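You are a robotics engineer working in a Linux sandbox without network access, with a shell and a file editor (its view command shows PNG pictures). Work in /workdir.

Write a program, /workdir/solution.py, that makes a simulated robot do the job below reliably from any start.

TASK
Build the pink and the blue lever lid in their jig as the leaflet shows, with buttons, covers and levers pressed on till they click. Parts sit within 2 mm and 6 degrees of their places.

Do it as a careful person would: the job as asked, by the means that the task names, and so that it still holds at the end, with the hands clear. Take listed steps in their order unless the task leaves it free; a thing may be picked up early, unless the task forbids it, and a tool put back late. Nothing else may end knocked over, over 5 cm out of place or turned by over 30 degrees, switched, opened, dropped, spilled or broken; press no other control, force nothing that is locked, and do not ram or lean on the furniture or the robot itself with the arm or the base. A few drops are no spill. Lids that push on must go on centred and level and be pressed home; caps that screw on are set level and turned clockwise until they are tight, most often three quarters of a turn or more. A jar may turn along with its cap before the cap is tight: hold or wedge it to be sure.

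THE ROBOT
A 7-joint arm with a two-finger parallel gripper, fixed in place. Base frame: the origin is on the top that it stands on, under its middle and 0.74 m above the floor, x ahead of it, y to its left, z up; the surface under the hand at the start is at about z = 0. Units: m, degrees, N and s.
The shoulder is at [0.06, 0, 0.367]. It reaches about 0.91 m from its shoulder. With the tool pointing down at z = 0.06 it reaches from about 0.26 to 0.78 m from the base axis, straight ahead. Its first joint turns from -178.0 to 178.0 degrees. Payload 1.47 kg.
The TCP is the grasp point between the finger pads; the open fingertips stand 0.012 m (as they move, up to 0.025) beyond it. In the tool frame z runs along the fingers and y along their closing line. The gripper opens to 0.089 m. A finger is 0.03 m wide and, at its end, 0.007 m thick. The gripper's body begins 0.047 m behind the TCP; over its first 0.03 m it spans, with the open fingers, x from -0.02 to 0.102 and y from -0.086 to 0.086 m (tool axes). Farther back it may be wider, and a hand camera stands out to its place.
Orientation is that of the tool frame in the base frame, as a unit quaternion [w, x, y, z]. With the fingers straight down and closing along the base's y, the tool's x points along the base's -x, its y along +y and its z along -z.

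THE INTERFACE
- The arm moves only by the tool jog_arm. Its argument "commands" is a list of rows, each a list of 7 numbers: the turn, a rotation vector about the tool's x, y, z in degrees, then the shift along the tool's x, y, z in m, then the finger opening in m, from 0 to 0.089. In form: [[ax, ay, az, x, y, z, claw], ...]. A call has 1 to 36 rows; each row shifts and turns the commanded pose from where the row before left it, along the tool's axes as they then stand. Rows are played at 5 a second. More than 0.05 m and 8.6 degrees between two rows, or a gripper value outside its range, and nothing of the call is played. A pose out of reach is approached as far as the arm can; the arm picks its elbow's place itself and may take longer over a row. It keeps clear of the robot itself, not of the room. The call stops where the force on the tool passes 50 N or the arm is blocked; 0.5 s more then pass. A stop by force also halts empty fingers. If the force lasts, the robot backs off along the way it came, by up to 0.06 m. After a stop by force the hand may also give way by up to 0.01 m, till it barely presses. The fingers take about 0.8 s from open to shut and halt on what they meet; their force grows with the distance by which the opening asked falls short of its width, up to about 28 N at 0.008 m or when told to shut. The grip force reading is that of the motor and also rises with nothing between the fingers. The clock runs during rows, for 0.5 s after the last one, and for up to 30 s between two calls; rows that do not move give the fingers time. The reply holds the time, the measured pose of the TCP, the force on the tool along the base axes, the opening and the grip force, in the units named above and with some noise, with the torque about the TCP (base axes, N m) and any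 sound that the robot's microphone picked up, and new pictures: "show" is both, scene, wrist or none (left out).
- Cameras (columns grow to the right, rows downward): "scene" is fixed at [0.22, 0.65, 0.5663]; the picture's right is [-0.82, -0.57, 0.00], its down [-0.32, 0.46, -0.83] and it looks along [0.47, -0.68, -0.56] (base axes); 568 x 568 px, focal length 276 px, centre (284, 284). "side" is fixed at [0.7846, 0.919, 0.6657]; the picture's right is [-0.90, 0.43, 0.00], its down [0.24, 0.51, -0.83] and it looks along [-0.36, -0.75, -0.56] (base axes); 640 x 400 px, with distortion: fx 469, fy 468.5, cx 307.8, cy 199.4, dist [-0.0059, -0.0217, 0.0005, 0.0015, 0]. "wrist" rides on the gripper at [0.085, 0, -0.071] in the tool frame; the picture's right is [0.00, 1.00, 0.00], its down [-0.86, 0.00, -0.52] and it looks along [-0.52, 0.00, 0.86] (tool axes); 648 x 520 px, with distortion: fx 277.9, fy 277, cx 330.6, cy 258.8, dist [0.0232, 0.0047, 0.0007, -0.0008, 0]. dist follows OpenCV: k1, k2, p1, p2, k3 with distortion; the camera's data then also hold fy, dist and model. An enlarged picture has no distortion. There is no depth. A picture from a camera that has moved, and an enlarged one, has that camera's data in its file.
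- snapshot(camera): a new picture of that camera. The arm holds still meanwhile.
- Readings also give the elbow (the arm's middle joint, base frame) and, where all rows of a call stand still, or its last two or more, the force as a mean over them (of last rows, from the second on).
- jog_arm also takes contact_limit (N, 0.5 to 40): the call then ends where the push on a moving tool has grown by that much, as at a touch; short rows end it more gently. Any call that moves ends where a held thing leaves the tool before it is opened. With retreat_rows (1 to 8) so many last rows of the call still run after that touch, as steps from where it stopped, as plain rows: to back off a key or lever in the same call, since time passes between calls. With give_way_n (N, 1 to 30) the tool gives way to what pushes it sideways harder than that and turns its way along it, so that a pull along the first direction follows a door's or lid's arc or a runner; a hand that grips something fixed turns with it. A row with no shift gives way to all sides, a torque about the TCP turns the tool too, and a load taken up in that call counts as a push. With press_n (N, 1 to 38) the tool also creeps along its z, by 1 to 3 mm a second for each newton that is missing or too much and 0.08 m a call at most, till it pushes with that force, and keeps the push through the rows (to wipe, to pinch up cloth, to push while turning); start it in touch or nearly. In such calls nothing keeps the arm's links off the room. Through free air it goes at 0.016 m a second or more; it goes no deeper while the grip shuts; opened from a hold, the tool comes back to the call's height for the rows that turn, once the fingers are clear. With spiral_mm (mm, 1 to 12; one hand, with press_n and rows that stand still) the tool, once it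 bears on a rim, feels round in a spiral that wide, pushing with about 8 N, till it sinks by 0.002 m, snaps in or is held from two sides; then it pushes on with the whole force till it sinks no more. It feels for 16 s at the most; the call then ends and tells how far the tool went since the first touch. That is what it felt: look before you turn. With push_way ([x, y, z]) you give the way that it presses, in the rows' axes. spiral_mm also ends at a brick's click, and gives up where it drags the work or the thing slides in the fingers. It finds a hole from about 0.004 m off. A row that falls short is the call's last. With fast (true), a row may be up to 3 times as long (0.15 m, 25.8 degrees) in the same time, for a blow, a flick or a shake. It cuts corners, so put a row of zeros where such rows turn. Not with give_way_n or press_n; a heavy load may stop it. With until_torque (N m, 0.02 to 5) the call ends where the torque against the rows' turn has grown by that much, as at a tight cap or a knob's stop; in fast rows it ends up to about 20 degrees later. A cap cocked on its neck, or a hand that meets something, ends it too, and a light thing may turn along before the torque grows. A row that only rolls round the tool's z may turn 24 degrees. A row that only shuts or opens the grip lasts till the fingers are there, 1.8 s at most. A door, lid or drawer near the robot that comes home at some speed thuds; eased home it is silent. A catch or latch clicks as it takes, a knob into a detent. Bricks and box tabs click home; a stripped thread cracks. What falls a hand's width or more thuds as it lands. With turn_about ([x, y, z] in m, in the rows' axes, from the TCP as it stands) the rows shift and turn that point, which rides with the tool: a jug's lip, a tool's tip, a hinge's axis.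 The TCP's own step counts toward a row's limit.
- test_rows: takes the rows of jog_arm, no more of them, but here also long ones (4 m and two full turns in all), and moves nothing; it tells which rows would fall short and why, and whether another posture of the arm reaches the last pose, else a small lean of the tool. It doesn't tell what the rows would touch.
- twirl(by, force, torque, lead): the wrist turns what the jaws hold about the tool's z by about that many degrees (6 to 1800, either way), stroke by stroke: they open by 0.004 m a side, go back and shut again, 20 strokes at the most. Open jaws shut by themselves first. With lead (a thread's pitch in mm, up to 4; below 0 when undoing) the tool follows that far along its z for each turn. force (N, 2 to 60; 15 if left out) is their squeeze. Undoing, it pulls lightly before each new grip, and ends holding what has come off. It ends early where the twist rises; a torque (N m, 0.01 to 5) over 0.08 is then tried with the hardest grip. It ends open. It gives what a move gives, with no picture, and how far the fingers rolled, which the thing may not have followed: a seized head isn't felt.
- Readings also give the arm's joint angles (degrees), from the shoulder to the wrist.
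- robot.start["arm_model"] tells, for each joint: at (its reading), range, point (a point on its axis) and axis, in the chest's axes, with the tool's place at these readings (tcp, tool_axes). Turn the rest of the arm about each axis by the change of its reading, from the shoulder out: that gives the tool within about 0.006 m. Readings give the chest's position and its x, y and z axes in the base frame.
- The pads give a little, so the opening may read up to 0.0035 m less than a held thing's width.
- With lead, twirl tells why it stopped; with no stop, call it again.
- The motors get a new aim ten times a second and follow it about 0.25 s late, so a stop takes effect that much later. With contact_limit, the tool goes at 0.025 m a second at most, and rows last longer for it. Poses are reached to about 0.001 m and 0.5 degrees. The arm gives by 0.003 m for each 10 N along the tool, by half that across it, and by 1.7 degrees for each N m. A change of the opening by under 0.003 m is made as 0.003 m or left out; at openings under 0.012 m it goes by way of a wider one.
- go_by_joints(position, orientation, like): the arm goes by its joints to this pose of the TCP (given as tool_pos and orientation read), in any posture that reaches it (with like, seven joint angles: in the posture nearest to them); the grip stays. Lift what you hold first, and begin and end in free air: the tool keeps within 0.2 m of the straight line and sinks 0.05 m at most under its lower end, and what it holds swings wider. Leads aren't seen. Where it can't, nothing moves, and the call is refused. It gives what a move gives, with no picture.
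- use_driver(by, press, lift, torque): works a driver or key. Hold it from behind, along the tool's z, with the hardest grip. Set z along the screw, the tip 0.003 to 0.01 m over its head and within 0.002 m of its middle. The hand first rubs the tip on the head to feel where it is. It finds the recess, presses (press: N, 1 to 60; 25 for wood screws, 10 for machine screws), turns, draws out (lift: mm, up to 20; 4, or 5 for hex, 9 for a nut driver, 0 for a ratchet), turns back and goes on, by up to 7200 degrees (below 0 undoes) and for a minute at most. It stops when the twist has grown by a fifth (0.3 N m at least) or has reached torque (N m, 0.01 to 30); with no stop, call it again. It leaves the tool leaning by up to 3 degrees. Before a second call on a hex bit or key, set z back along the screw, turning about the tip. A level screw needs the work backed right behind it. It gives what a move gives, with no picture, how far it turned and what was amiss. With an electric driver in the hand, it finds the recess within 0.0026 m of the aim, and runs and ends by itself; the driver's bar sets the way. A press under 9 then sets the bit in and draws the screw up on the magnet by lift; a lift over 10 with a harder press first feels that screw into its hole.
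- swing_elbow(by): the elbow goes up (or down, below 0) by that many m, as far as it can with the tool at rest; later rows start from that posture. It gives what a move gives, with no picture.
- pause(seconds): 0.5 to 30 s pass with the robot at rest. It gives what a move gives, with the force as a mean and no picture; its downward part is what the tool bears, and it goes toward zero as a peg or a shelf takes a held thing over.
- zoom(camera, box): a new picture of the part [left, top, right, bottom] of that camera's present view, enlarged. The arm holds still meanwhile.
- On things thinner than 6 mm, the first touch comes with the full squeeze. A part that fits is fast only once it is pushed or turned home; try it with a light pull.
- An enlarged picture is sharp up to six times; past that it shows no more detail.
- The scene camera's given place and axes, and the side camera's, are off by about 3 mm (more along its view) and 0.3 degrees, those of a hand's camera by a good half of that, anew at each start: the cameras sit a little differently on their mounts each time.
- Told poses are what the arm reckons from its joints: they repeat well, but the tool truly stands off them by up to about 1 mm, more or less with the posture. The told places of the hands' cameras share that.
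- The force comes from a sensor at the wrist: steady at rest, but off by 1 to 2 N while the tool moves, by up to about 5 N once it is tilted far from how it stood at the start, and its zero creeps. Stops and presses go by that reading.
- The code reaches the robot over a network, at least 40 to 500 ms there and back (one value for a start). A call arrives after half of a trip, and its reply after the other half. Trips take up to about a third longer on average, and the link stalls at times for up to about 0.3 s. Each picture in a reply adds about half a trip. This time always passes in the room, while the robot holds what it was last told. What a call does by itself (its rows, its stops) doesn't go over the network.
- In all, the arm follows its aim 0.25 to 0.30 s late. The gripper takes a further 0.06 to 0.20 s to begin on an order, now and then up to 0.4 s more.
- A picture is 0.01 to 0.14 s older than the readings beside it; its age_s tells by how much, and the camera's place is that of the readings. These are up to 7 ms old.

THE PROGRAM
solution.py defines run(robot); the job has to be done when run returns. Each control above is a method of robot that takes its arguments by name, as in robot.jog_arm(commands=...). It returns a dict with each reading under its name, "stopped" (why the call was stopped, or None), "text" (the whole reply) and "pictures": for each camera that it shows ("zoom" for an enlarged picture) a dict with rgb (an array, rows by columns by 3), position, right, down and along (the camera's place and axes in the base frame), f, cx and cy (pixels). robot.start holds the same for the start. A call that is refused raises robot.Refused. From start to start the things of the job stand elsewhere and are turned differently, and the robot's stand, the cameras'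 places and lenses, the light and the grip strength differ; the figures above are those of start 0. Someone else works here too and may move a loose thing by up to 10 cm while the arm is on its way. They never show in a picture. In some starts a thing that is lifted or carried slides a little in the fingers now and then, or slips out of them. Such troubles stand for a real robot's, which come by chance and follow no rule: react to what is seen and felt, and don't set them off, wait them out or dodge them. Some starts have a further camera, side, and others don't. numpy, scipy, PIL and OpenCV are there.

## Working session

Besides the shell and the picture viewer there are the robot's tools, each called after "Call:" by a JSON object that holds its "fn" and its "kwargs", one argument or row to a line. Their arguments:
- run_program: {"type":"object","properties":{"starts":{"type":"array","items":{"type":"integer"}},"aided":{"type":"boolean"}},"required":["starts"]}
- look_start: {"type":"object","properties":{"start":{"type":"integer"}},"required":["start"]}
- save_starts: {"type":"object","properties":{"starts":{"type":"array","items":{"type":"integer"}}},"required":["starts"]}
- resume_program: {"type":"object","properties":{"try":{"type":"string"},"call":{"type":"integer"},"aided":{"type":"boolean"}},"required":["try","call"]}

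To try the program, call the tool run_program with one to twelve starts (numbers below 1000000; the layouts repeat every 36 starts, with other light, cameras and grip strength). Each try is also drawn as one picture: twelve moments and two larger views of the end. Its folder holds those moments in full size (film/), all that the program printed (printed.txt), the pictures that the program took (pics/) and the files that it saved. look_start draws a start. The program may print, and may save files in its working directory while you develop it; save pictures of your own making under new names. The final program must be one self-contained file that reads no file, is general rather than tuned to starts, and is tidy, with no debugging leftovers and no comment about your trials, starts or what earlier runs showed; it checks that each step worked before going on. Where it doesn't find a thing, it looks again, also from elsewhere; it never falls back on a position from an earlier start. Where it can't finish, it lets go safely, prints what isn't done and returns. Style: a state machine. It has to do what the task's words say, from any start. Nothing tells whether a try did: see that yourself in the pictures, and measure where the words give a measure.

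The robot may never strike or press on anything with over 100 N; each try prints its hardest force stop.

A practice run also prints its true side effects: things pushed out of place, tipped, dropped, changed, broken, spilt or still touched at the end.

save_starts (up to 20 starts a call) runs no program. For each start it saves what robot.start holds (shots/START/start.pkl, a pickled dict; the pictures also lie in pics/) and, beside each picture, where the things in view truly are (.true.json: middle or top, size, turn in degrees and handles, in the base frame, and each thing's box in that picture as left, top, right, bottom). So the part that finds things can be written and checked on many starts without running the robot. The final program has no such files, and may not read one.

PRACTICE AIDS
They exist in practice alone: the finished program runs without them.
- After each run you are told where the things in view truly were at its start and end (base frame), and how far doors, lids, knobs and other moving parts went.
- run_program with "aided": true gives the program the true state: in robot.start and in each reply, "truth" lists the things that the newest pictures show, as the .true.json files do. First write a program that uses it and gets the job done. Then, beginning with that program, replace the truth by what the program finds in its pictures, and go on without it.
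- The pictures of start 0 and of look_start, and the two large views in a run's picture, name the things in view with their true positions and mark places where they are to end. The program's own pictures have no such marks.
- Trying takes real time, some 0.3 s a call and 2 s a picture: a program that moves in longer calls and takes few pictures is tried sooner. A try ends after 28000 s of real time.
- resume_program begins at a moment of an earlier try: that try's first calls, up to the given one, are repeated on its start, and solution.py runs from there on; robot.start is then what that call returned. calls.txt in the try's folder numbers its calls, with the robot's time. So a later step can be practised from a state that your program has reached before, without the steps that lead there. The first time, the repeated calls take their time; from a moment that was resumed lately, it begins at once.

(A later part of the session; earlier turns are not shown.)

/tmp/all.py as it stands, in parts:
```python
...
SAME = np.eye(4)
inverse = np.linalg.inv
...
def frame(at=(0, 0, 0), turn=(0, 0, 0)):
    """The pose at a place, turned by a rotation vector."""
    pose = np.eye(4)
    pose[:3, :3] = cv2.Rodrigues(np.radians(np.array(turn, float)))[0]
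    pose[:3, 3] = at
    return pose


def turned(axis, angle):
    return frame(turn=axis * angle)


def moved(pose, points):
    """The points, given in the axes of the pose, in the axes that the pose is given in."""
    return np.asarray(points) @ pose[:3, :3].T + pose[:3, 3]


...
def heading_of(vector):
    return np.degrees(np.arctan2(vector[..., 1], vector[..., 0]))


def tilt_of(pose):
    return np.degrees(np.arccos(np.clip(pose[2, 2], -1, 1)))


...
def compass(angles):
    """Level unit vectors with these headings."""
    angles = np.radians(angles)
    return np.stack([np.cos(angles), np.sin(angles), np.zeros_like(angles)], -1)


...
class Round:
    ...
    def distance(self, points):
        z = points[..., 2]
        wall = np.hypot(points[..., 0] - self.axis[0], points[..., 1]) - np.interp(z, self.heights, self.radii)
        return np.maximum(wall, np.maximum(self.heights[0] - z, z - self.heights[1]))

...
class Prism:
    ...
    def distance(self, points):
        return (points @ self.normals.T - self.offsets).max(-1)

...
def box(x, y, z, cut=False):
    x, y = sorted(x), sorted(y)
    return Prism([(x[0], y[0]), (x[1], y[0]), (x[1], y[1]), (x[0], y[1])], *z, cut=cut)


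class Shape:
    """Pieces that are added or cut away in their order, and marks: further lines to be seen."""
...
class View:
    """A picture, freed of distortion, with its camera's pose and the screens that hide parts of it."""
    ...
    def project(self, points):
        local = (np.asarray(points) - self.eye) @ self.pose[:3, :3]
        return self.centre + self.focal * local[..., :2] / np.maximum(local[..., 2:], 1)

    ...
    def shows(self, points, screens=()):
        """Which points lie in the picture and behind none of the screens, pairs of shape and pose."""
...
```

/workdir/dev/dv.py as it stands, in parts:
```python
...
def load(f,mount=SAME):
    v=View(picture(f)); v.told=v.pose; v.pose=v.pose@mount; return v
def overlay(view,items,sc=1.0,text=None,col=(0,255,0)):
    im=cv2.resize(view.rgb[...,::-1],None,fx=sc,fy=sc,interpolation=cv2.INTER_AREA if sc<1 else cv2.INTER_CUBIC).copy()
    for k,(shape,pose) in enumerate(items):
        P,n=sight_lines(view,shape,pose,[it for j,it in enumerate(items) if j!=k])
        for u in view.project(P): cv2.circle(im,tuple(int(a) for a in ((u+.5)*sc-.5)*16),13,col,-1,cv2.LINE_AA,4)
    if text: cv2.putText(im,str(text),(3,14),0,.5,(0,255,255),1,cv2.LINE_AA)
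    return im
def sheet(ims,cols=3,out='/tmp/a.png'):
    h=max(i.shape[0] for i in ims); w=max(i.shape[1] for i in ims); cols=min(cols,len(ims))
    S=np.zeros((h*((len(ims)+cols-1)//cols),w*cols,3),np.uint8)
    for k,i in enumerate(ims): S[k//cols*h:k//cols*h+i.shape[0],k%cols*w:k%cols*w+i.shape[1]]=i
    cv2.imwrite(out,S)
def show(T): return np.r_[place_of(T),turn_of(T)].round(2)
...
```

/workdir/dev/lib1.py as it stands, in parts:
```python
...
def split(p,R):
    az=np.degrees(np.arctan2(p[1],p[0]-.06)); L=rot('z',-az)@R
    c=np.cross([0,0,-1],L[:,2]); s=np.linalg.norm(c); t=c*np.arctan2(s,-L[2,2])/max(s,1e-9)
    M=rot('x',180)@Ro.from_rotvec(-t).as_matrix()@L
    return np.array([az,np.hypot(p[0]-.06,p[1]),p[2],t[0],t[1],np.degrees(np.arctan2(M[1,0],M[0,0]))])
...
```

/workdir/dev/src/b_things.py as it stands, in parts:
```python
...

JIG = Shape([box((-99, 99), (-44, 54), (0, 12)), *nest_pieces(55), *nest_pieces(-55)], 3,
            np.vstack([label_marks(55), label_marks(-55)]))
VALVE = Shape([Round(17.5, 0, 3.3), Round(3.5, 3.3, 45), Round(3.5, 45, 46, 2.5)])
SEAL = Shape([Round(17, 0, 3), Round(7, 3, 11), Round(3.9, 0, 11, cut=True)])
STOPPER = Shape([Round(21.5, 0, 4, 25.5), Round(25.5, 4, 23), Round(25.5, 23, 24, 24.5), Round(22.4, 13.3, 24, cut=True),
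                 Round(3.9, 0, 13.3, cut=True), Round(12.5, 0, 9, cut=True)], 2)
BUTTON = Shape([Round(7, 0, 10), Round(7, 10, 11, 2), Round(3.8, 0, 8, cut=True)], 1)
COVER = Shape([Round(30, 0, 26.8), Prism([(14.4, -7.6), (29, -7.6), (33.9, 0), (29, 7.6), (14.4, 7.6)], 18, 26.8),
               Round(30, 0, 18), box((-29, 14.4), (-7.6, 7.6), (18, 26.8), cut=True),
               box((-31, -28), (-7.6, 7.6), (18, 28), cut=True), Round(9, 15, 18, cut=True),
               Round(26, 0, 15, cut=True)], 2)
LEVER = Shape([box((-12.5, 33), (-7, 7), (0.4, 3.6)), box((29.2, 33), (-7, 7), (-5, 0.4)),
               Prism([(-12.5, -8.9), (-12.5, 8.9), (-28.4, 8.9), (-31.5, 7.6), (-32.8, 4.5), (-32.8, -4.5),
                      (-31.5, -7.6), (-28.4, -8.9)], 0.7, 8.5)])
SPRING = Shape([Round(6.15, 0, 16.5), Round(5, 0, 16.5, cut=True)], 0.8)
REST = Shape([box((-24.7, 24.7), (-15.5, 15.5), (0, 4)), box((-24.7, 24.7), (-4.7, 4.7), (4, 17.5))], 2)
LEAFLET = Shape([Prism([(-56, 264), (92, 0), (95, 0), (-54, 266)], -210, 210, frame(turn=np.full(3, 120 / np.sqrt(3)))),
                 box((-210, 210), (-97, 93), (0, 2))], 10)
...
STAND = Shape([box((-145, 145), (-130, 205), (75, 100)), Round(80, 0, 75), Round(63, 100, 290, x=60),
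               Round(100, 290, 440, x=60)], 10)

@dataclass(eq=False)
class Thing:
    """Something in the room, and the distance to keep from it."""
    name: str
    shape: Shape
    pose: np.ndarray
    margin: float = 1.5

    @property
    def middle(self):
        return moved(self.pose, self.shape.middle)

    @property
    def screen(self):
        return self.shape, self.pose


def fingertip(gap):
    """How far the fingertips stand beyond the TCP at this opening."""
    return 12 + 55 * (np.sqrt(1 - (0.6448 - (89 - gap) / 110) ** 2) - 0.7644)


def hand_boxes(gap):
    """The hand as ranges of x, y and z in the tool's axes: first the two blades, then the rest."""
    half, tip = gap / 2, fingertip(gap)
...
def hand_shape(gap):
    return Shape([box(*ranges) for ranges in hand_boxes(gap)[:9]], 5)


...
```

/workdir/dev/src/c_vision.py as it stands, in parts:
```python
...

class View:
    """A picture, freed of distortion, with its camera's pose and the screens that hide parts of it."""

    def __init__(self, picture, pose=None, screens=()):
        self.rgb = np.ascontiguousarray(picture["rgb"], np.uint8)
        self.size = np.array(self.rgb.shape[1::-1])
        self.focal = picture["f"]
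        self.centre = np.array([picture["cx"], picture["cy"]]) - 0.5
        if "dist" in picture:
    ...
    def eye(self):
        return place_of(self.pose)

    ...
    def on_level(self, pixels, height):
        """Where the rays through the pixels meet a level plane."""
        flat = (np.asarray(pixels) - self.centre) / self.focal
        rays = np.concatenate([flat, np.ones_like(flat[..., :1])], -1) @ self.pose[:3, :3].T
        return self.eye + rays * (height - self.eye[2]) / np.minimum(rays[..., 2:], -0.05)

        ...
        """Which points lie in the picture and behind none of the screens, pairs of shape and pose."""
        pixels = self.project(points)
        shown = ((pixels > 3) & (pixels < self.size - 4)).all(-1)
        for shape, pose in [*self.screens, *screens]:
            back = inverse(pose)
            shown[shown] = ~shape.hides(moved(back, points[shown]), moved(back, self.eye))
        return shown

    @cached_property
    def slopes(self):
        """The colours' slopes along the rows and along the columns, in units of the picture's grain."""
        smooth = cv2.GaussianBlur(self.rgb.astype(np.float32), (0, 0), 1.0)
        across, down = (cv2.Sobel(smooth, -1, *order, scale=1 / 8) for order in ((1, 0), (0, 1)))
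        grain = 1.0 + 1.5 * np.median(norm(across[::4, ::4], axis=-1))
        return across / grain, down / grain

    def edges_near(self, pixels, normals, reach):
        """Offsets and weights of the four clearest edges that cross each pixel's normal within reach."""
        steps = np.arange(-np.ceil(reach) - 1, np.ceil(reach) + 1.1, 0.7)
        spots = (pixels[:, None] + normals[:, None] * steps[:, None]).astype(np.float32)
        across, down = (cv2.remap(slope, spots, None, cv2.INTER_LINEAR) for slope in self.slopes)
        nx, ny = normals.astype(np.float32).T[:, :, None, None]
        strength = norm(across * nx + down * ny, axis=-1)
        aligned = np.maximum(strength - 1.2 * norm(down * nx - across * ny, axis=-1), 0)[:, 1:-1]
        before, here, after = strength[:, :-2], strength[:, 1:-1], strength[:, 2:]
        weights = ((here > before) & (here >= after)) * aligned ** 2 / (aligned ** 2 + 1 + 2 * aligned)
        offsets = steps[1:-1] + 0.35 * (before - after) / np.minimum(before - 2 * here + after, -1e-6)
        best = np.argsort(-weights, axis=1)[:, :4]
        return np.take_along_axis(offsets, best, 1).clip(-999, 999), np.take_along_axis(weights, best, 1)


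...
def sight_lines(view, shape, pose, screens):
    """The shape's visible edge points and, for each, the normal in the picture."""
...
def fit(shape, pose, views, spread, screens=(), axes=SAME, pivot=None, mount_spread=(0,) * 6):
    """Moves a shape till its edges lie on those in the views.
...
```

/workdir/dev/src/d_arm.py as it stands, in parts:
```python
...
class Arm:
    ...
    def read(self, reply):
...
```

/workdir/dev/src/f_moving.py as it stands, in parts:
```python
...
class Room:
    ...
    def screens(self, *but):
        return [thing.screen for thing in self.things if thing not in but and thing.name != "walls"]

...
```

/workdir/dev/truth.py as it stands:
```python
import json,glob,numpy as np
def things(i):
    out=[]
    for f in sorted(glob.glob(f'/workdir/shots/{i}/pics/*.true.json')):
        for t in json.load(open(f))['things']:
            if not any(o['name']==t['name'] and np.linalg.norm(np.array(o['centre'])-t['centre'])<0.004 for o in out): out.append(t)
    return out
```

View /tmp/a.png

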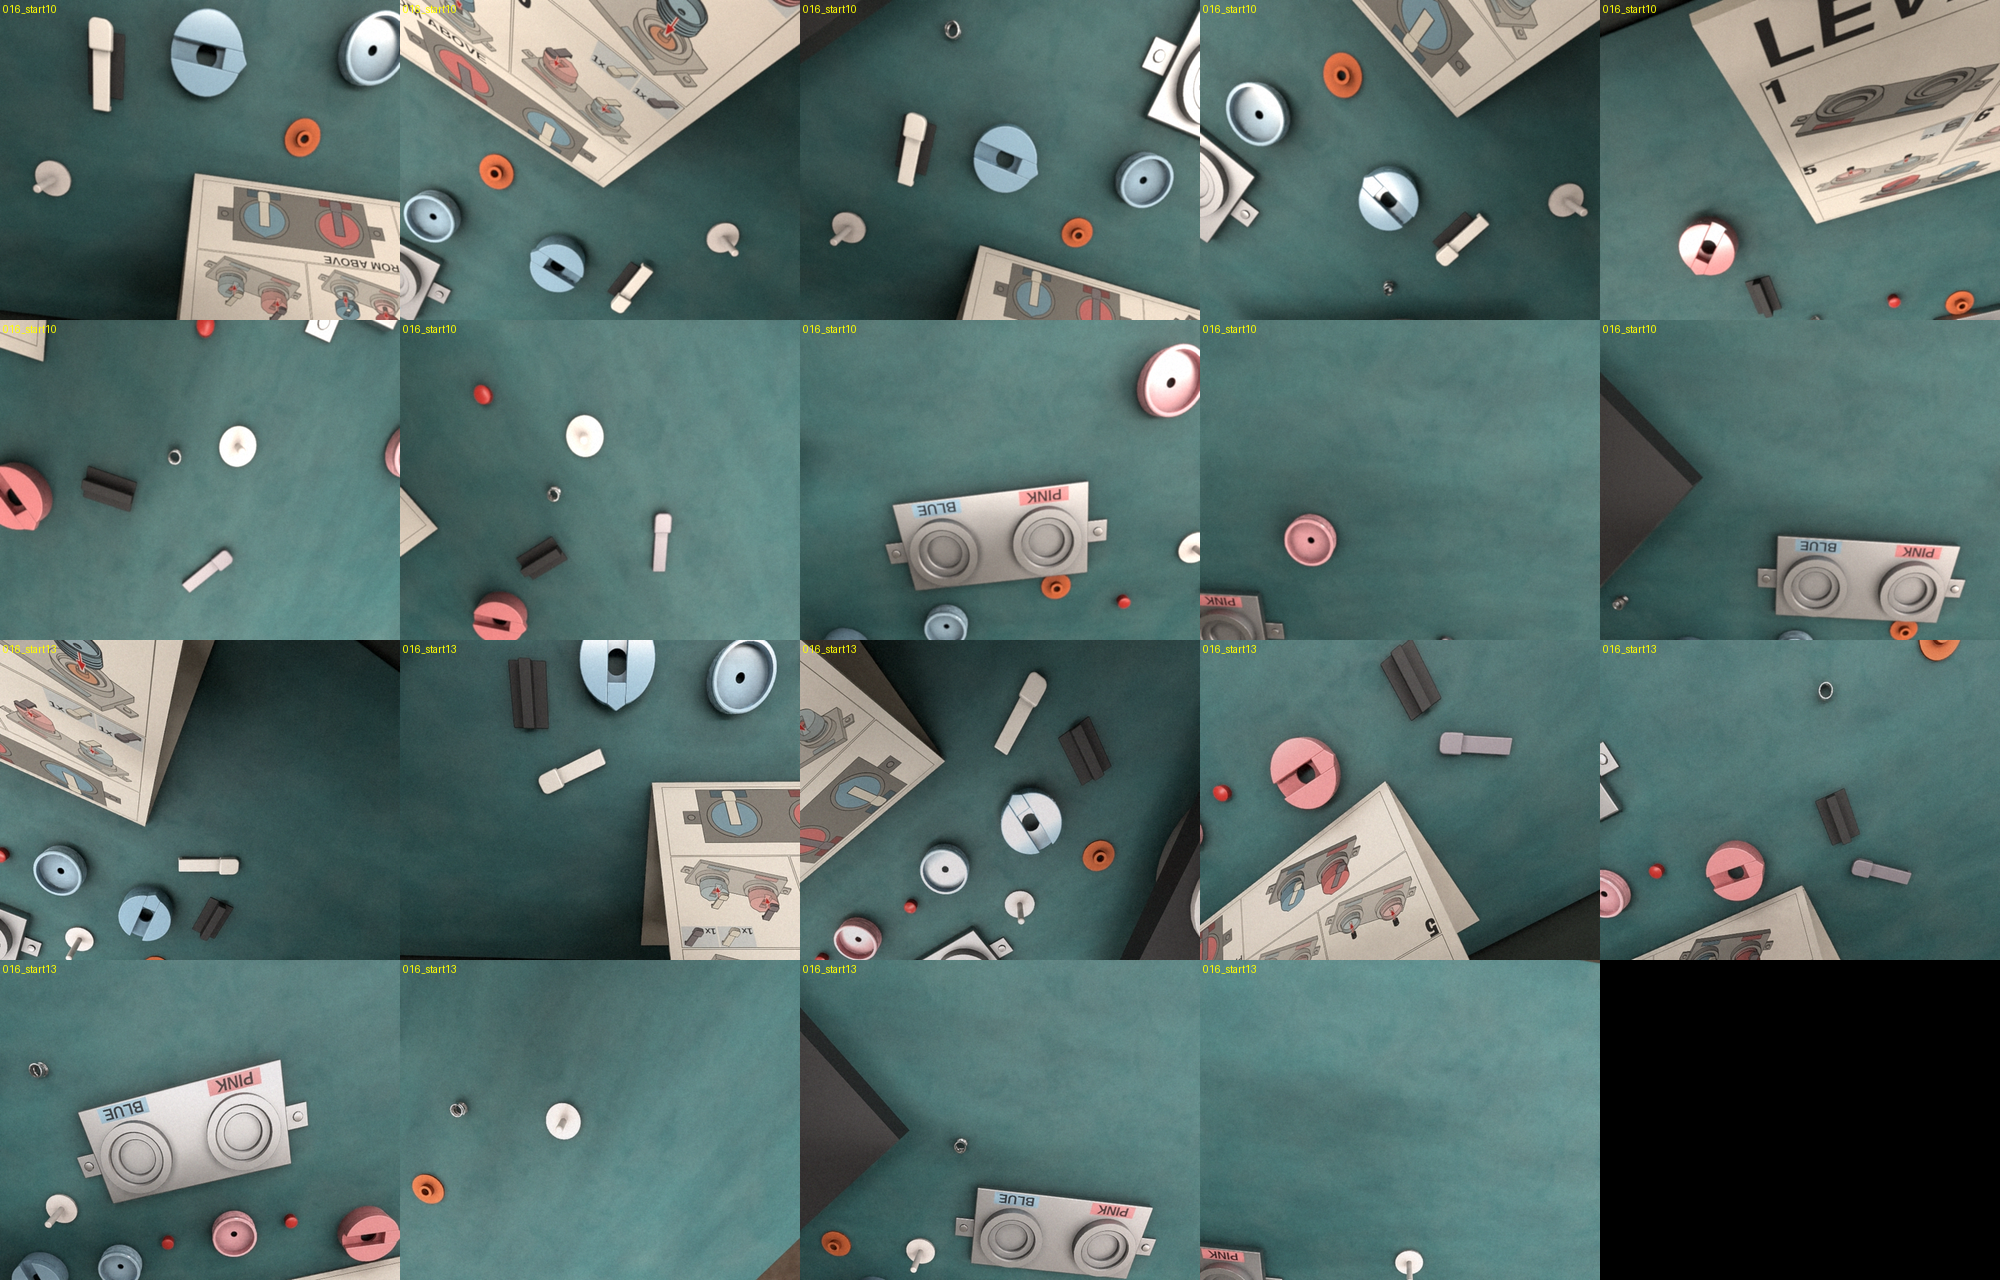

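```bash
cd /workdir/dev; cat >> dv.py <<'E'
def saved(f):
    d=pickle.load(open(f.replace('.png','.pkl'),'rb')); d['rgb']=cv2.imread(f)[...,::-1].copy()
    v=View(d,d['pose'],[(hand_shape(round(d['gap'])),d['hand'])]); v.hand=d['hand']; v.gap=d['gap']; v.name=f; return v
E
cat > t5.py <<'E'
from dv import *
from truth import things
import matplotlib
E
python3 t5.py; cat > t5.py <<'E'
from dv import *
from truth import things
rows={}
for d in sorted(glob.glob('/workdir/runs/016_start*'))+['/workdir/runs/015_start1']:
    i=int(d.split('start')[1]); T=things(i)
    for f in sorted(glob.glob(d+'/v*.png')):
        v=saved(f); Lg=np.log(cv2.GaussianBlur(v.rgb.astype(np.float32),(0,0),1)+10)
        for t in T:
            if t['name']=='leaflet': continue
            c=np.array(t['centre'])*1000
            if t['name']=='lid valve': c[2]=3
            ring=c*[1,1,0]+compass(np.arange(0,360,20))*(t['size'][0]*500+18)
            rr={'lid valve':11,'valve seal':12,'lid stopper':15,'lid cover':20,'valve spring':5,'valve button':3,'lid lever':3}[t['name']]
            inn=c+compass(np.arange(0,360,20))*rr
            if not v.shows(np.vstack([ring,inn])).all(): continue
            g=lambda P:np.median(Lg[tuple(v.project(P).round().astype(int).T[::-1])],0)
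            a,b=g(inn),g(ring)
            rows.setdefault(t['name'],[]).append((i,*c[:2].round(),a[0]-a[1],a[2]-a[1],a[1]-b[1],b[0]-b[1],b[2]-b[1],np.exp(a[1])-10))
for k,r in rows.items():
    r=np.array(r); print(k,len(r)); print(np.percentile(r[:,3:],[0,10,50,90,100],axis=0))
r=np.array(sorted(rows['lid lever'])); print(r)
E
python3 t5.py
```

```text
valve spring 25
[[ -0.21  -0.04  -0.47  -0.43  -0.03  76.93]
 [ -0.16  -0.03  -0.26  -0.41  -0.02  82.18]
 [ -0.06  -0.01  -0.02  -0.36  -0.02 130.6 ]
 [ -0.02   0.03   0.16  -0.31   0.04 169.74]
 [  0.02   0.03   0.35  -0.3    0.04 175.71]]
valve button 26
[[  0.6   -0.12  -0.83  -0.43  -0.03  44.83]
 [  0.71  -0.1   -0.58  -0.41  -0.03  49.87]
 [  0.96  -0.06  -0.34  -0.36  -0.01  71.1 ]
 [  1.1   -0.03  -0.14  -0.31   0.02 102.64]
 [  1.14   0.01  -0.04  -0.29   0.04 132.32]]
lid cover 25
[[ -0.22  -0.02   0.25  -0.4   -0.03 137.19]
 [ -0.19  -0.     0.29  -0.36  -0.03 153.82]
 [  0.01   0.04   0.53  -0.34  -0.01 190.04]
 [  0.42   0.1    0.69  -0.3    0.04 215.66]
 [  0.47   0.13   0.76  -0.24   0.05 251.47]]
valve seal 24
[[  0.37  -0.46  -0.12  -0.45  -0.03  67.84]
 [  0.43  -0.45  -0.05  -0.39  -0.03  90.94]
 [  0.61  -0.42   0.    -0.33  -0.02 109.5 ]
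 [  0.65  -0.32   0.02  -0.29   0.03 145.93]
 [  0.67  -0.28   0.03  -0.26   0.04 151.53]]
lid stopper 25
[[ -0.18   0.     0.28  -0.43  -0.03 114.1 ]
 [ -0.14   0.01   0.32  -0.39  -0.02 134.08]
 [  0.22   0.03   0.41  -0.35  -0.01 176.88]
 [  0.34   0.07   0.69  -0.27   0.04 233.93]
 [  0.36   0.12   0.74  -0.26   0.05 254.49]]
lid valve 29
[[ -0.02  -0.06   0.47  -0.44  -0.04 160.04]
 [ -0.    -0.06   0.57  -0.43  -0.03 196.6 ]
 [  0.02  -0.02   0.69  -0.39  -0.02 235.29]
 [  0.07  -0.     0.81  -0.31   0.01 254.4 ]
 [  0.08   0.01   0.83  -0.28   0.04 254.77]]
lid lever 28
[[ -0.01  -0.07   0.28  -0.42  -0.03 119.99]
 [  0.    -0.06   0.3   -0.38  -0.02 133.41]
 [  0.05  -0.     0.48  -0.34  -0.01 212.19]
 [  0.07   0.03   0.88  -0.3    0.02 243.24]
 [  0.08   0.07   0.95  -0.28   0.03 248.99]]
[[   0.    555.    380.      0.02    0.01    0.51   -0.35   -0.01  246.11]
 [   0.    555.    380.      0.04    0.03    0.28   -0.34   -0.01  206.99]
 [   1.    238.    539.      0.04    0.01    0.49   -0.32   -0.01  242.21]
 [   1.    238.    539.      0.06    0.03    0.33   -0.33   -0.01  150.96]
 [   1.    238.    539.      0.07    0.03    0.29   -0.38   -0.02  119.99]
 [   1.    238.    539.      0.07    0.03    0.29   -0.36   -0.02  134.01]
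 [   1.    444.     35.     -0.01   -0.06    0.3    -0.28   -0.02  122.35]
 [   2.    261.   -318.     -0.     -0.02    0.85   -0.35    0.01  245.65]
 [   2.    261.   -318.      0.01   -0.03    0.86   -0.38    0.01  230.69]
 [   2.    472.    129.      0.04    0.05    0.3    -0.31    0.02  164.54]
 [   3.    343.   -347.      0.02   -0.05    0.78   -0.31   -0.01  248.99]
 [   3.    343.   -347.      0.04   -0.06    0.85   -0.37   -0.02  211.95]
 [   3.    734.    212.      0.05    0.01    0.39   -0.32   -0.02  223.02]
 [   3.    734.    212.      0.06    0.02    0.32   -0.3    -0.02  203.46]
 [   3.    734.    212.      0.07    0.02    0.3    -0.38   -0.02  175.36]
 [   4.     19.   -393.     -0.01   -0.      0.91   -0.38    0.03  231.67]
 [   4.     19.   -393.      0.01   -0.02    0.86   -0.42    0.03  207.86]
 [   4.    265.   -368.      0.02    0.07    0.3    -0.37    0.03  171.49]
 [  10.    226.    -70.      0.06   -0.07    0.95   -0.35   -0.03  222.14]
 [  10.    226.    -70.      0.06   -0.07    0.87   -0.35   -0.03  212.77]
 [  10.    226.    -70.      0.06   -0.07    0.93   -0.33   -0.02  236.08]
 [  10.    598.    481.      0.07   -0.      0.47   -0.3    -0.02  219.17]
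 [  10.    598.    481.      0.07   -0.      0.46   -0.31   -0.03  212.43]
 [  13.    292.    -85.      0.04   -0.04    0.85   -0.33   -0.    220.49]
 [  13.    292.    -85.      0.04   -0.05    0.85   -0.34   -0.01  218.24]
 [  13.    292.    -85.      0.05   -0.05    0.84   -0.35   -0.02  175.37]
 [  13.    717.    320.      0.07    0.03    0.34   -0.32   -0.01  156.99]
 [  13.    717.    320.      0.08    0.03    0.36   -0.34   -0.02  132.01]]Traceback (most recent call last):
  File "/workdir/dev/t5.py", line 3, in <module>
    import matplotlib
ModuleNotFoundError: No module named 'matplotlib'
```

```bash
cd /workdir/dev; python3 - <<'E'
s=open('src/c_vision.py').read()
s=s.replace('''    def edges_near(self''','''    @cached_property
    def tones(self):
        """For each pixel how much redder, brighter and bluer it is than the bench top round it (logarithms)."""
        red, green, blue = np.log(cv2.GaussianBlur(self.rgb.astype(np.float32), (0, 0), 1) + 10).transpose(2, 0, 1)
        tones = np.dstack([red - green, green, blue - green])
        top = cv2.erode(np.uint8((tones[..., 0] < -0.22) & (tones[..., 0] + tones[..., 2] < -0.18)), np.ones((7, 7)))
        sums = cv2.resize(np.dstack([tones, np.ones_like(red)]) * top[..., None], None, fx=0.125, fy=0.125,
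                          interpolation=cv2.INTER_AREA)
        sums = cv2.GaussianBlur(sums, (0, 0), 2.5) + 0.01 * cv2.GaussianBlur(sums, (0, 0), 12) + 1e-5 * sums.mean((0, 1))
        return tones - cv2.resize(sums[..., :3] / (sums[..., 3:] + 1e-12), tuple(self.size))

    def edges_near(self''')
open('src/c_vision.py','w').write(s)
E
cat > t6.py <<'E'
from dv import *
ims=[]
for f in sys.argv[1:]:
    v=saved(f); w,l,b=v.tones.transpose(2,0,1)
    fg=np.clip(np.maximum(w+np.maximum(b,0)*.8,l*.6)/.16-.5,0,1)
    ims+= [v.rgb[...,::-1], cv2.cvtColor(np.uint8(fg*255),cv2.COLOR_GRAY2BGR)]
sheet([cv2.resize(i,None,fx=.6,fy=.6,interpolation=cv2.INTER_AREA) for i in ims],6)
E
python3 t6.py ../runs/016_start10/v00[1458].png ../runs/016_start13/v00[1346].png ../runs/015_start1/v00[145].png ../runs/016_start4/v00[1234].png
```

```text
(no output)
```

View /tmp/a.png

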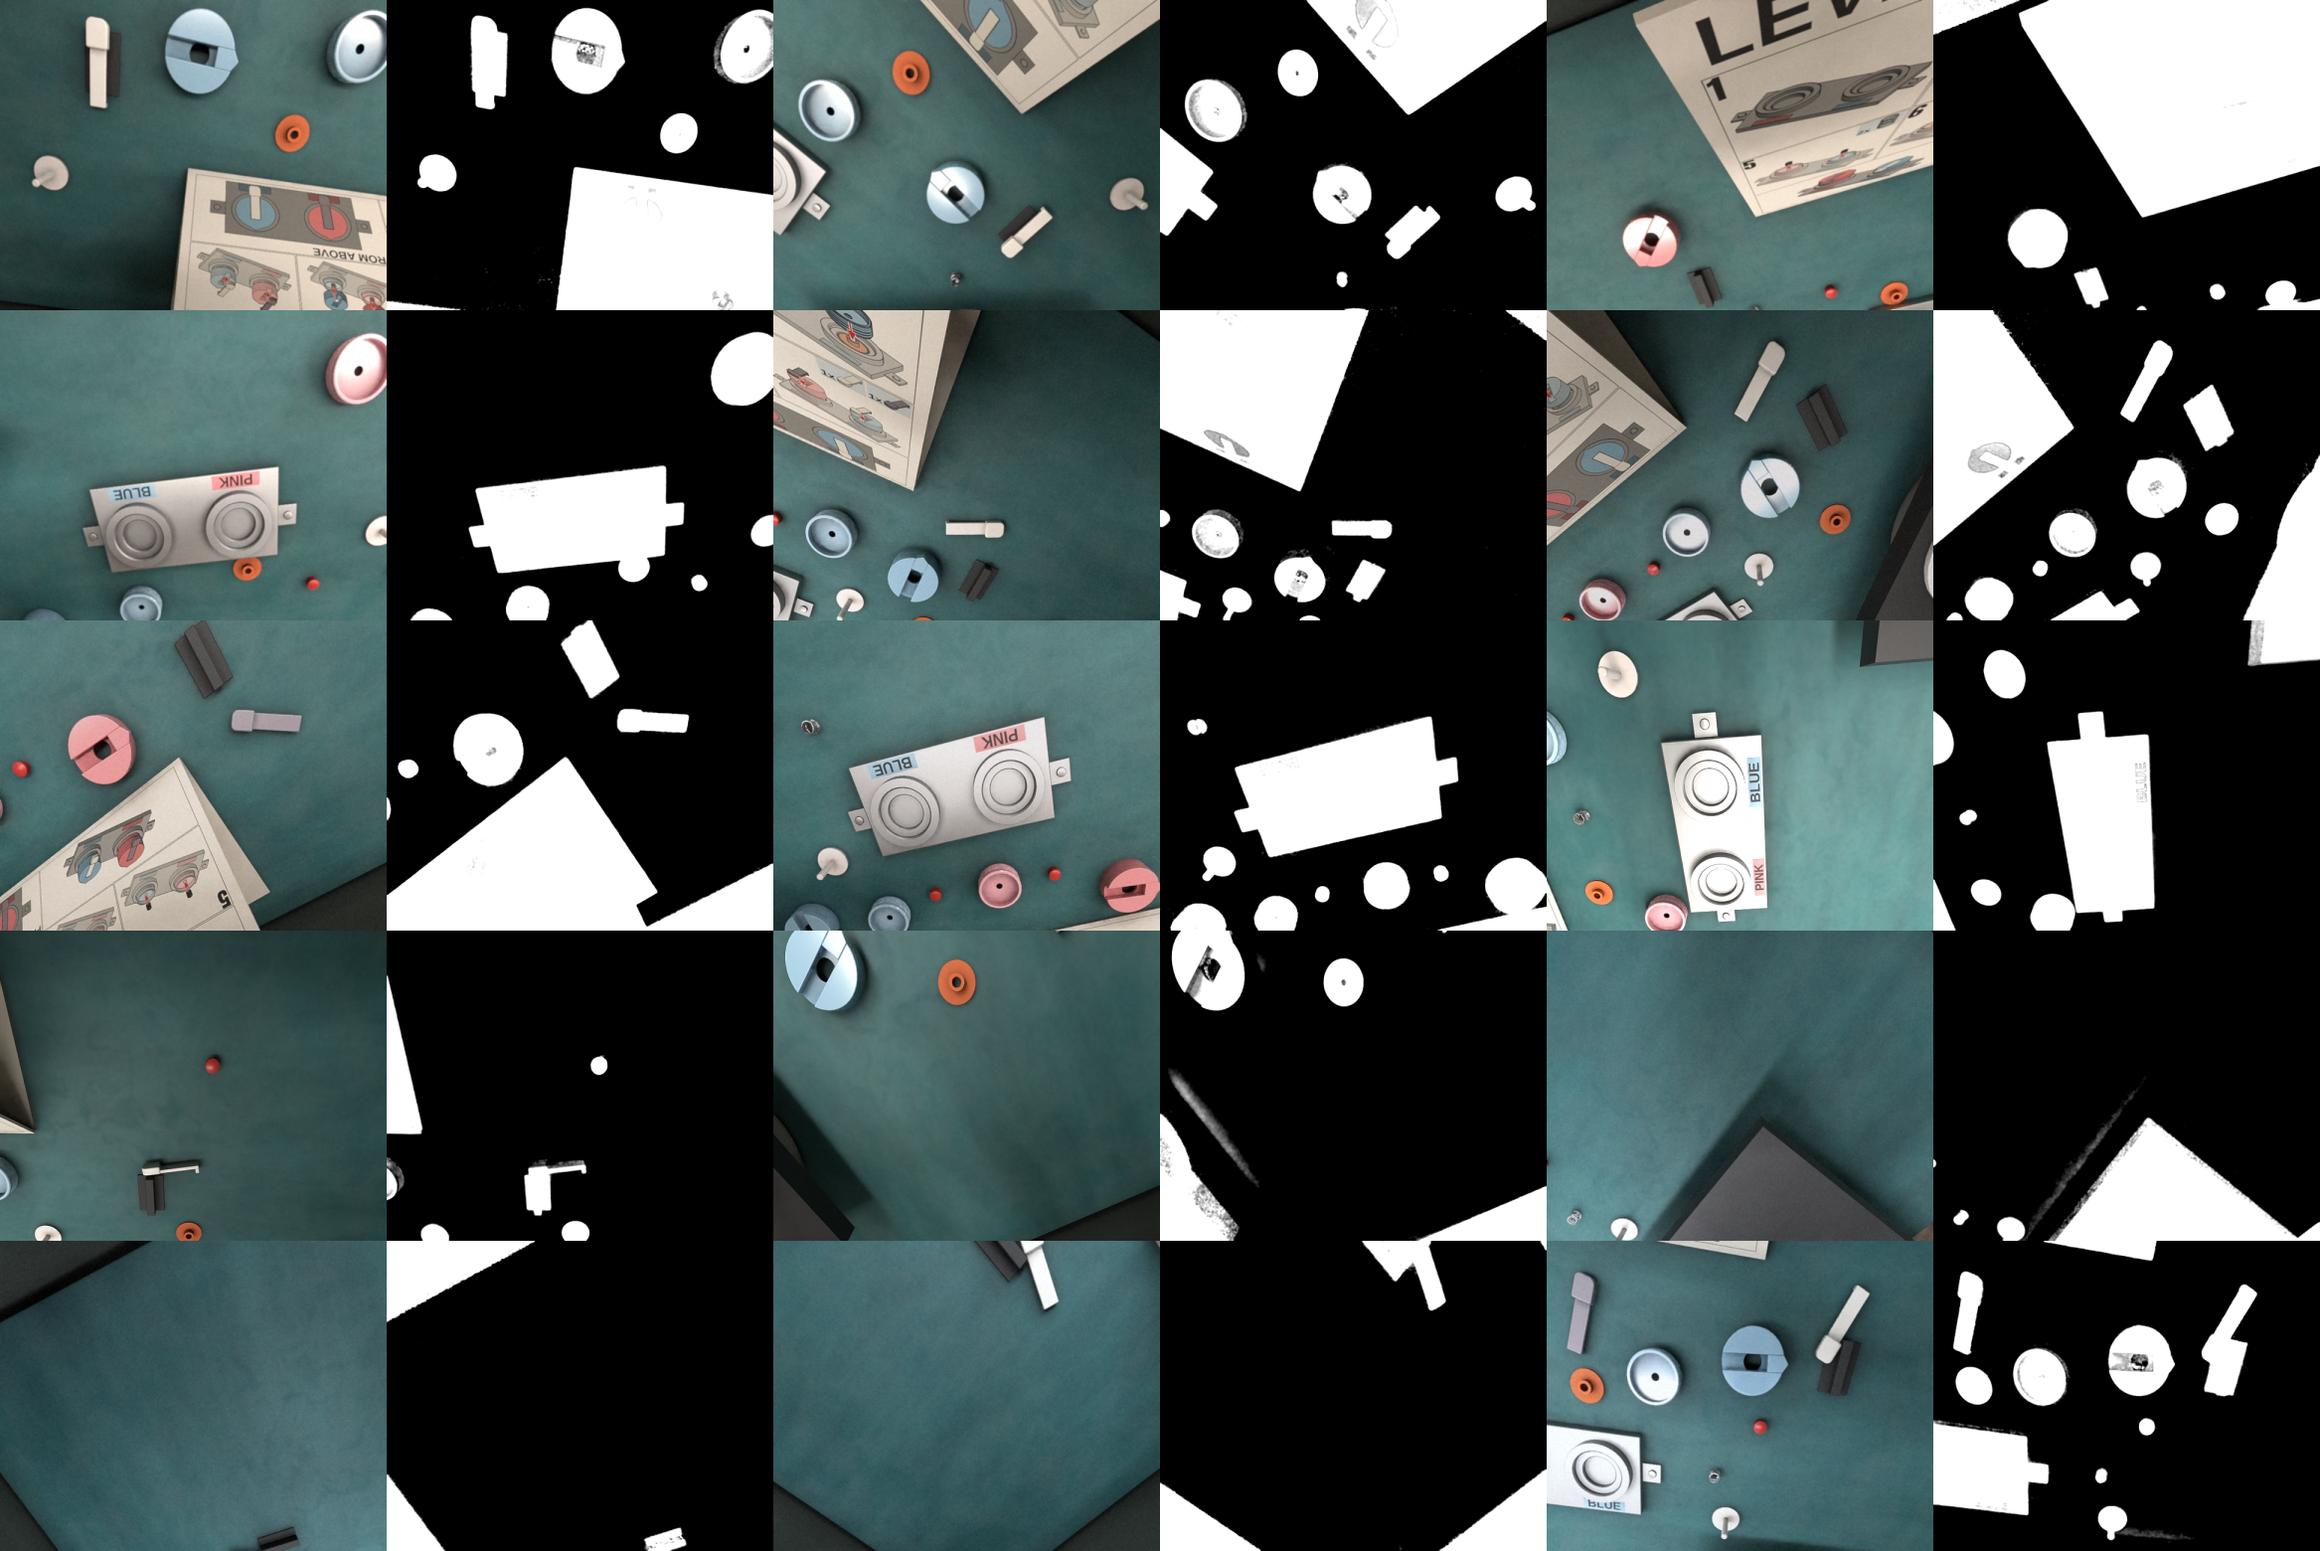

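```bash
cd /workdir/dev; python3 - <<'E'
s=open('src/c_vision.py').read()
a=s.index("    @cached_property\n    def tones"); b=s.index("    def edges_near")
s=s[:a]+'''    @cached_property
    def tones(self):
        """Each pixel's redness, brightness and blueness, as logarithms."""
        red, green, blue = np.log(cv2.GaussianBlur(self.rgb.astype(np.float32), (0, 0), 1) + 10).transpose(2, 0, 1)
        return np.dstack([red - green, green, blue - green])

    @cached_property
    def contrasts(self):
        """How each pixel's tones differ from those of the green bench top round it."""
        red, _, blue = self.tones.transpose(2, 0, 1)
        top = cv2.erode(np.uint8((red < -0.22) & (red + blue < -0.18)), np.ones((7, 7)))
        sums = cv2.resize(np.dstack([self.tones, np.ones_like(red)]) * top[..., None], None, fx=0.125, fy=0.125,
                          interpolation=cv2.INTER_AREA)
        sums = cv2.GaussianBlur(sums, (0, 0), 2.5) + 0.01 * cv2.GaussianBlur(sums, (0, 0), 12) + 1e-5 * sums.mean((0, 1))
        return self.tones - cv2.resize(sums[..., :3] / (sums[..., 3:] + 1e-12), tuple(self.size))

    @cached_property
    def covered(self):
        """How surely each pixel shows something else than the bench top, from 0 to 1."""
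        red, bright, blue = self.contrasts.transpose(2, 0, 1)
        return np.clip((red + 0.8 * blue.clip(0) + 0.3 * (bright - 0.15).clip(0)) / 0.16 - 0.5, 0, 1)

    @cached_property
    def colours(self):
        """For each colour's name the pixels that may have it. Glare turns any colour white."""
        red, _, blue = self.tones.transpose(2, 0, 1)
        bright = self.contrasts[..., 1]
        plain = (red > -0.13) & (red < 0.18) & (abs(blue) < 0.18)
        glare = 0.7 * (plain & (bright > 0.5))
        return {"pale": plain * np.clip(1 + 2 * bright, 0, 1), "black": plain * np.clip(-8 * bright, 0, 1),
                "steel": 1.0 * (red < 0.18), "orange": 1.0 * ((red > 0.2) & (blue < -0.15)),
                "red": np.maximum((red > 0.35) & (blue > -0.22), 0.5 * (red > 0.12)),
                "pink": np.maximum((red > 0.1) & (red < 0.75) & (blue > -0.15), glare),
                "blue": np.maximum((red < -0.03) & (blue - red > 0.12), glare)}

    def outlines(self, shape, pose):
        """Convex polygons that make up the shape's silhouette."""
        return [cv2.convexHull(self.project(moved(pose, solid)).astype(np.float32))[:, 0] for solid in shape.solids]

    def silhouette(self, screens, grow=0):
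        mask = painted([outline for screen in screens for outline in self.outlines(*screen)], self.size)
        return cv2.dilate(mask, disc(grow)) > 0

'''+s[b:]
s=s.replace('''class View:''','''def painted(outlines, size):
    mask = np.zeros(tuple(size[::-1]), np.uint8)
    for outline in outlines:
        cv2.fillConvexPoly(mask, np.int32(outline.clip(-2e4, 2e4) * 8), 1, shift=3)
    return mask


def disc(radius):
    return cv2.getStructuringElement(cv2.MORPH_ELLIPSE, (2 * round(radius) + 1,) * 2)


class View:''')
open('src/c_vision.py','w').write(s)

s=open('src/b_things.py').read()
s=s.replace("JIG = Shape([box((-99, 99), (-44, 54), (0, 12)), *nest","JIG = Shape([box((-99, 99), (-44, 54), (0, 12)), box((-123, 123), (-7, 17), (0, 4)), *nest")
s=s.replace('''@dataclass(eq=False)
class Thing:''','''@dataclass(eq=False)
class Kind:
    """A kind of thing: its colours, and the turns from upright in which it can lie on the bench."""
    name: str
    shape: Shape
    colours: tuple
    lies: tuple = ((0, 0, 0),)
    is_round: bool = True


KINDS = {kind.name: kind for kind in (
    Kind("valve", VALVE, ("pale",), ((0, 0, 0), (0, 108, 0))),
    Kind("seal", SEAL, ("orange",), ((0, 0, 0), (0, 180, 0))),
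    Kind("stopper", STOPPER, ("pink", "blue"), ((0, 0, 0), (0, 90, 0), (0, 180, 0))),
    Kind("spring", SPRING, ("steel",), ((0, 0, 0), (0, 90, 0))),
    Kind("button", BUTTON, ("red",), ((0, 0, 0), (0, 90, 0), (0, 180, 0))),
    Kind("cover", COVER, ("pink", "blue"), ((0, 0, 0), (90, 0, 0), (0, 180, 0)), False),
    Kind("lever", LEVER, ("pale",), ((0, -5, 0), (90, 0, 0), (-90, 0, 0), (180, 0, 0)), False),
    Kind("rest", REST, ("black",), is_round=False))}
JIG_KIND = Kind("jig", JIG, ("steel",), is_round=False)


@dataclass(eq=False)
class Thing:''')
s=s.replace('''    margin: float = 1.5
''','''    margin: float = 1.5
    colour: str = ""
    merit: float = 0
''')
open('src/b_things.py','w').write(s)
E
cat >> src/e_finding.py <<'E'


def lying(shape, turn, heading, place):
    """The pose in which the shape, turned so, lies on the bench with its middle over the place."""
    pose = turned(Z, heading) @ frame(turn=turn)
    return frame([*(place - moved(pose, shape.middle))[:2], -moved(pose, shape.corners)[:, 2].min()]) @ pose


class Patch:
    """The part of a view round one spot that is not bench top, at about a pixel to the millimetre."""

    def __init__(self, view, spot, clear, size):
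        self.view = view
        rows, columns = np.nonzero(spot)
        self.place = view.on_level(np.array([columns.mean(), rows.mean()]), 8)
        self.zoom = min(1, 1.3 / view.scale(self.place), 200 / size / view.scale(self.place))
        self.unit = self.zoom * view.scale(self.place)
        rim = size * view.scale(self.place)
        self.corner = np.array([columns.min(), rows.min()]) - rim
        self.size = np.int32((np.array([np.ptp(columns), np.ptp(rows)]) + 2 * rim) * self.zoom)
        self.clear, self.spot = self.cut(clear), self.cut(spot)
        self.covered = self.cut(view.covered) * self.clear

    def cut(self, picture):
        shift = np.c_[np.eye(2), -self.corner] * self.zoom
        return cv2.warpAffine(cv2.blur(np.float32(picture), (round(1 / self.zoom),) * 2), shift, tuple(self.size))

    def evidence(self, colour):
        """Above zero where a pixel speaks for a thing of this colour, below where it speaks against one."""
        return self.covered * (1.2 * self.cut(self.view.colours[colour]) + 0.8) - self.clear

    def match(self, shape, pose, evidence, slide=True):
        """The pose slid to where its silhouette gathers most evidence, that evidence in mm², and its share."""
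        outlines = [(outline - self.corner) * self.zoom for outline in self.view.outlines(shape, pose)]
        low, high = np.floor(np.vstack(outlines).min(0)), np.ceil(np.vstack(outlines).max(0))
        if (high - low >= self.size - 1).any():
            return pose, 0, 0
        mask = np.float32(painted([outline - low for outline in outlines], np.int32(high - low + 1)))
        sums = cv2.matchTemplate(evidence, mask, cv2.TM_CCORR)
        if slide:
            sums *= cv2.matchTemplate(self.spot, mask, cv2.TM_CCORR) > 0.3 * min(mask.sum(), self.spot.sum())
            at = np.array(cv2.minMaxLoc(sums)[3])
            middle = moved(pose, shape.middle)
            pose = frame(self.view.on_level(self.view.project(middle) + (at - low) / self.zoom, middle[2]) - middle) @ pose
        else:
            at = np.int32(low.clip(0, np.array(sums.shape[::-1]) - 1))
        return pose, sums[at[1], at[0]] / self.unit ** 2, sums[at[1], at[0]] / mask.sum()

    def guesses(self, kind):
        """The best matches of a kind, as (area, colour, pose), for each way in which it can lie."""
        colour = max(kind.colours, key=lambda name: (self.evidence(name) * self.spot).sum())
        evidence = self.evidence(colour)
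        if (evidence.clip(0) * self.spot).sum() < 0.12 * (kind.shape.radius * self.unit) ** 2:
            return
        for turn in kind.lies:
            level = max(np.abs(turn)) in (0, 180)
            count = 1 if kind.is_round and level else 12 if kind.shape.radius < 12 else 36 if kind.name != "jig" else 72
            matches = [self.match(kind.shape, lying(kind.shape, turn, heading, self.place), evidence)
                       for heading in np.arange(count) * 360 / count]
            yield colour, evidence, sorted(matches, key=lambda match: -match[1])


def support_of(shape, pose, view, screens, blur):
    """The share of the shape's visible edges that have an edge of the picture within the blur."""
    points, normals = sight_lines(view, shape, pose, screens)
    if len(points) < 5:
        return 0
    scale = view.scale(points)
    offsets, weights = view.edges_near(view.project(points), normals, 3 * blur * np.median(scale))
    return (weights * np.exp(-0.5 * (offsets / scale[:, None] / blur) ** 2)).max(1).mean()


def explain(patch, kinds, screens):
    """The thing that accounts best for the patch, or None."""
    view, things = patch.view, []
    guesses = [(kind, *guess) for kind in kinds for guess in patch.guesses(kind)]
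    most = max([matches[0][1] for *_, matches in guesses if matches[0][2] > 0.3], default=0)
    for kind, colour, evidence, matches in guesses:
        poses = [pose for pose, area, share in matches if area > max(0.75 * most, 0.8 * matches[0][1], 1) and share > 0.3]
        poses.sort(key=lambda pose: -support_of(kind.shape, pose, view, screens, 1.2))
        for pose in poses[:1 if kind.is_round else 3]:
            turn = 0 if len(matches) == 1 else 8 if kind.shape.radius < 100 else 3
            loose = kind.name == "lever"
            found = fit(kind.shape, pose, [view], (1.5, 1.5, 5 * loose, 2 * loose, 6 * loose, turn), screens,
                        axes=turned(Z, heading_of(pose[:3, 0])))
            _, area, share = patch.match(kind.shape, found.pose, evidence, slide=False)
            if share > 0.35 and found.support > 0.15:
                merit = area / most + found.support + 0.12 * (tilt_of(found.pose) < 40)
                things.append(Thing(kind.name, kind.shape, found.pose, colour=colour, merit=merit))
                things[-1].info = (round(area), round(share, 2), round(found.support, 2))  #dbg
    return max(things, key=lambda thing: thing.merit, default=None)


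def sightings(view, kinds, screens, bench):
    """The things of these kinds that lie on the bench, outside of the screens."""
    pixels = np.stack(np.meshgrid(*map(np.arange, view.size)), -1)
    on_bench = BENCH.distance(moved(inverse(bench), view.on_level(pixels, 0))) < 0
    scale = view.scale(view.on_level(view.size / 2, 0))
    clear = on_bench & ~view.silhouette([*view.screens, *screens], 2.5 * scale)
    left = cv2.morphologyEx(np.uint8((view.covered > 0.5) & clear), cv2.MORPH_CLOSE, disc(scale))
    radii = [kind.shape.radius for kind in kinds]
    things = []
    while True:
        left = cv2.morphologyEx(left, cv2.MORPH_OPEN, disc(1.3 * scale))
        count, labels, stats, _ = cv2.connectedComponentsWithStats(left)
        if count < 2 or stats[1:, 4].max() < (0.8 * min(radii) * scale) ** 2:
            return things
        spot = labels == 1 + stats[1:, 4].argmax()
        thing = explain(Patch(view, spot, clear, 1.5 * max(radii)), kinds, [*screens, *(t.screen for t in things)])
        taken = view.silhouette([thing.screen], 2 * scale) if thing else spot
        if (taken & spot).any():
            things += [thing] * bool(thing)
            clear &= ~taken
        left[taken if (taken & spot).any() else spot] = 0
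E
sed -i 's/^POLE = /BENCH = box((-620, 620), (-85, 660), (-10, 10))\nPOLE = /' src/b_things.py
cat > t7.py <<'E'
from dv import *
from truth import things
ims=[]; J={}
for d in sorted(glob.glob('/workdir/runs/016_start*'))+['/workdir/runs/015_start1']:
    i=int(d.split('start')[1]); L=pickle.load(open(d+'/leaflet.pkl','rb'))
    for f in sorted(glob.glob(d+'/v*.png')):
        v=saved(f); t=time.time()
        r=sightings(v,[JIG_KIND],[(LEAFLET,L),(STAND,SAME)],L)
        if r:
            print(f[14:],[(show(inverse(L)@x.pose),x.info) for x in r],round(time.time()-t,1))
            ims.append(overlay(v,[x.screen for x in r],.7,f[14:]))
            if i not in J or r[0].info[1]*r[0].info[2]>J[i][0]: J[i]=(r[0].info[1]*r[0].info[2],r[0].pose)
pickle.dump({i:p for i,(s,p) in J.items()},open('jigs.pkl','wb'))
sheet(ims,5)
E
python3 t7.py
```

```text
016_start0/v004.png [(array([ -2.4 , 311.99,   0.  ,   0.  ,   0.  ,   0.28]), (12853, np.float32(0.6), np.float64(0.48)))] 1.5
016_start0/v006.png [(array([ -2.9 , 313.22,   0.  ,   0.  ,   0.  ,   0.2 ]), (16983, np.float32(0.85), np.float64(0.47)))] 1.5
016_start10/v008.png [(array([  1.84, 315.34,   0.  ,   0.  ,   0.  ,  -0.03]), (19544, np.float32(0.93), np.float64(0.35)))] 2.2
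016_start10/v010.png [(array([  3.29, 315.23,   0.  ,   0.  ,   0.  ,  -0.58]), (18310, np.float32(0.91), np.float64(0.34)))] 1.9
016_start13/v006.png [(array([-20.25, 300.4 ,   0.  ,   0.  ,   0.  ,  -1.87]), (20309, np.float32(0.93), np.float64(0.56)))] 1.9
016_start13/v008.png [(array([-19.63, 301.01,   0.  ,   0.  ,   0.  ,  -1.99]), (17398, np.float32(0.89), np.float64(0.42)))] 2.1
016_start2/v004.png [(array([ -0.58, 319.  ,   0.  ,   0.  ,   0.  ,   0.17]), (19791, np.float32(0.79), np.float64(0.66)))] 2.0
016_start2/v006.png [(array([  2.91, 319.44,   0.  ,   0.  ,   0.  ,   0.04]), (17921, np.float32(0.92), np.float64(0.56)))] 2.3
016_start2/v007.png [(array([  1.98, 317.89,   0.  ,   0.  ,   0.  ,   0.14]), (19607, np.float32(0.92), np.float64(0.53)))] 2.3
016_start3/v004.png [(array([-65.65, 312.33,   0.  ,   0.  ,   0.  ,   0.75]), (13804, np.float32(0.78), np.float64(0.25)))] 1.7
016_start3/v007.png [(array([ -75.41,  322.78,    0.  ,   -0.  ,   -0.  , -179.2 ]), (11687, np.float32(0.65), np.float64(0.27)))] 2.4
016_start4/v009.png [(array([  1.24, 315.42,   0.  ,   0.  ,   0.  ,   0.02]), (16955, np.float32(0.79), np.float64(0.47)))] 2.4
016_start4/v011.png [(array([   1.58,  313.79,    0.  ,   -0.  ,   -0.  , -179.86]), (9270, np.float32(0.37), np.float64(0.36)))] 1.4
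015_start1/v001.png [(array([-41.27, 318.47,   0.  ,   0.  ,   0.  ,   0.28]), (19549, np.float32(0.94), np.float64(0.55)))] 2.5
015_start1/v007.png [(array([-34.67, 316.74,   0.  ,   0.  ,   0.  ,   0.37]), (17549, np.float32(0.89), np.float64(0.46)))] 2.3
```

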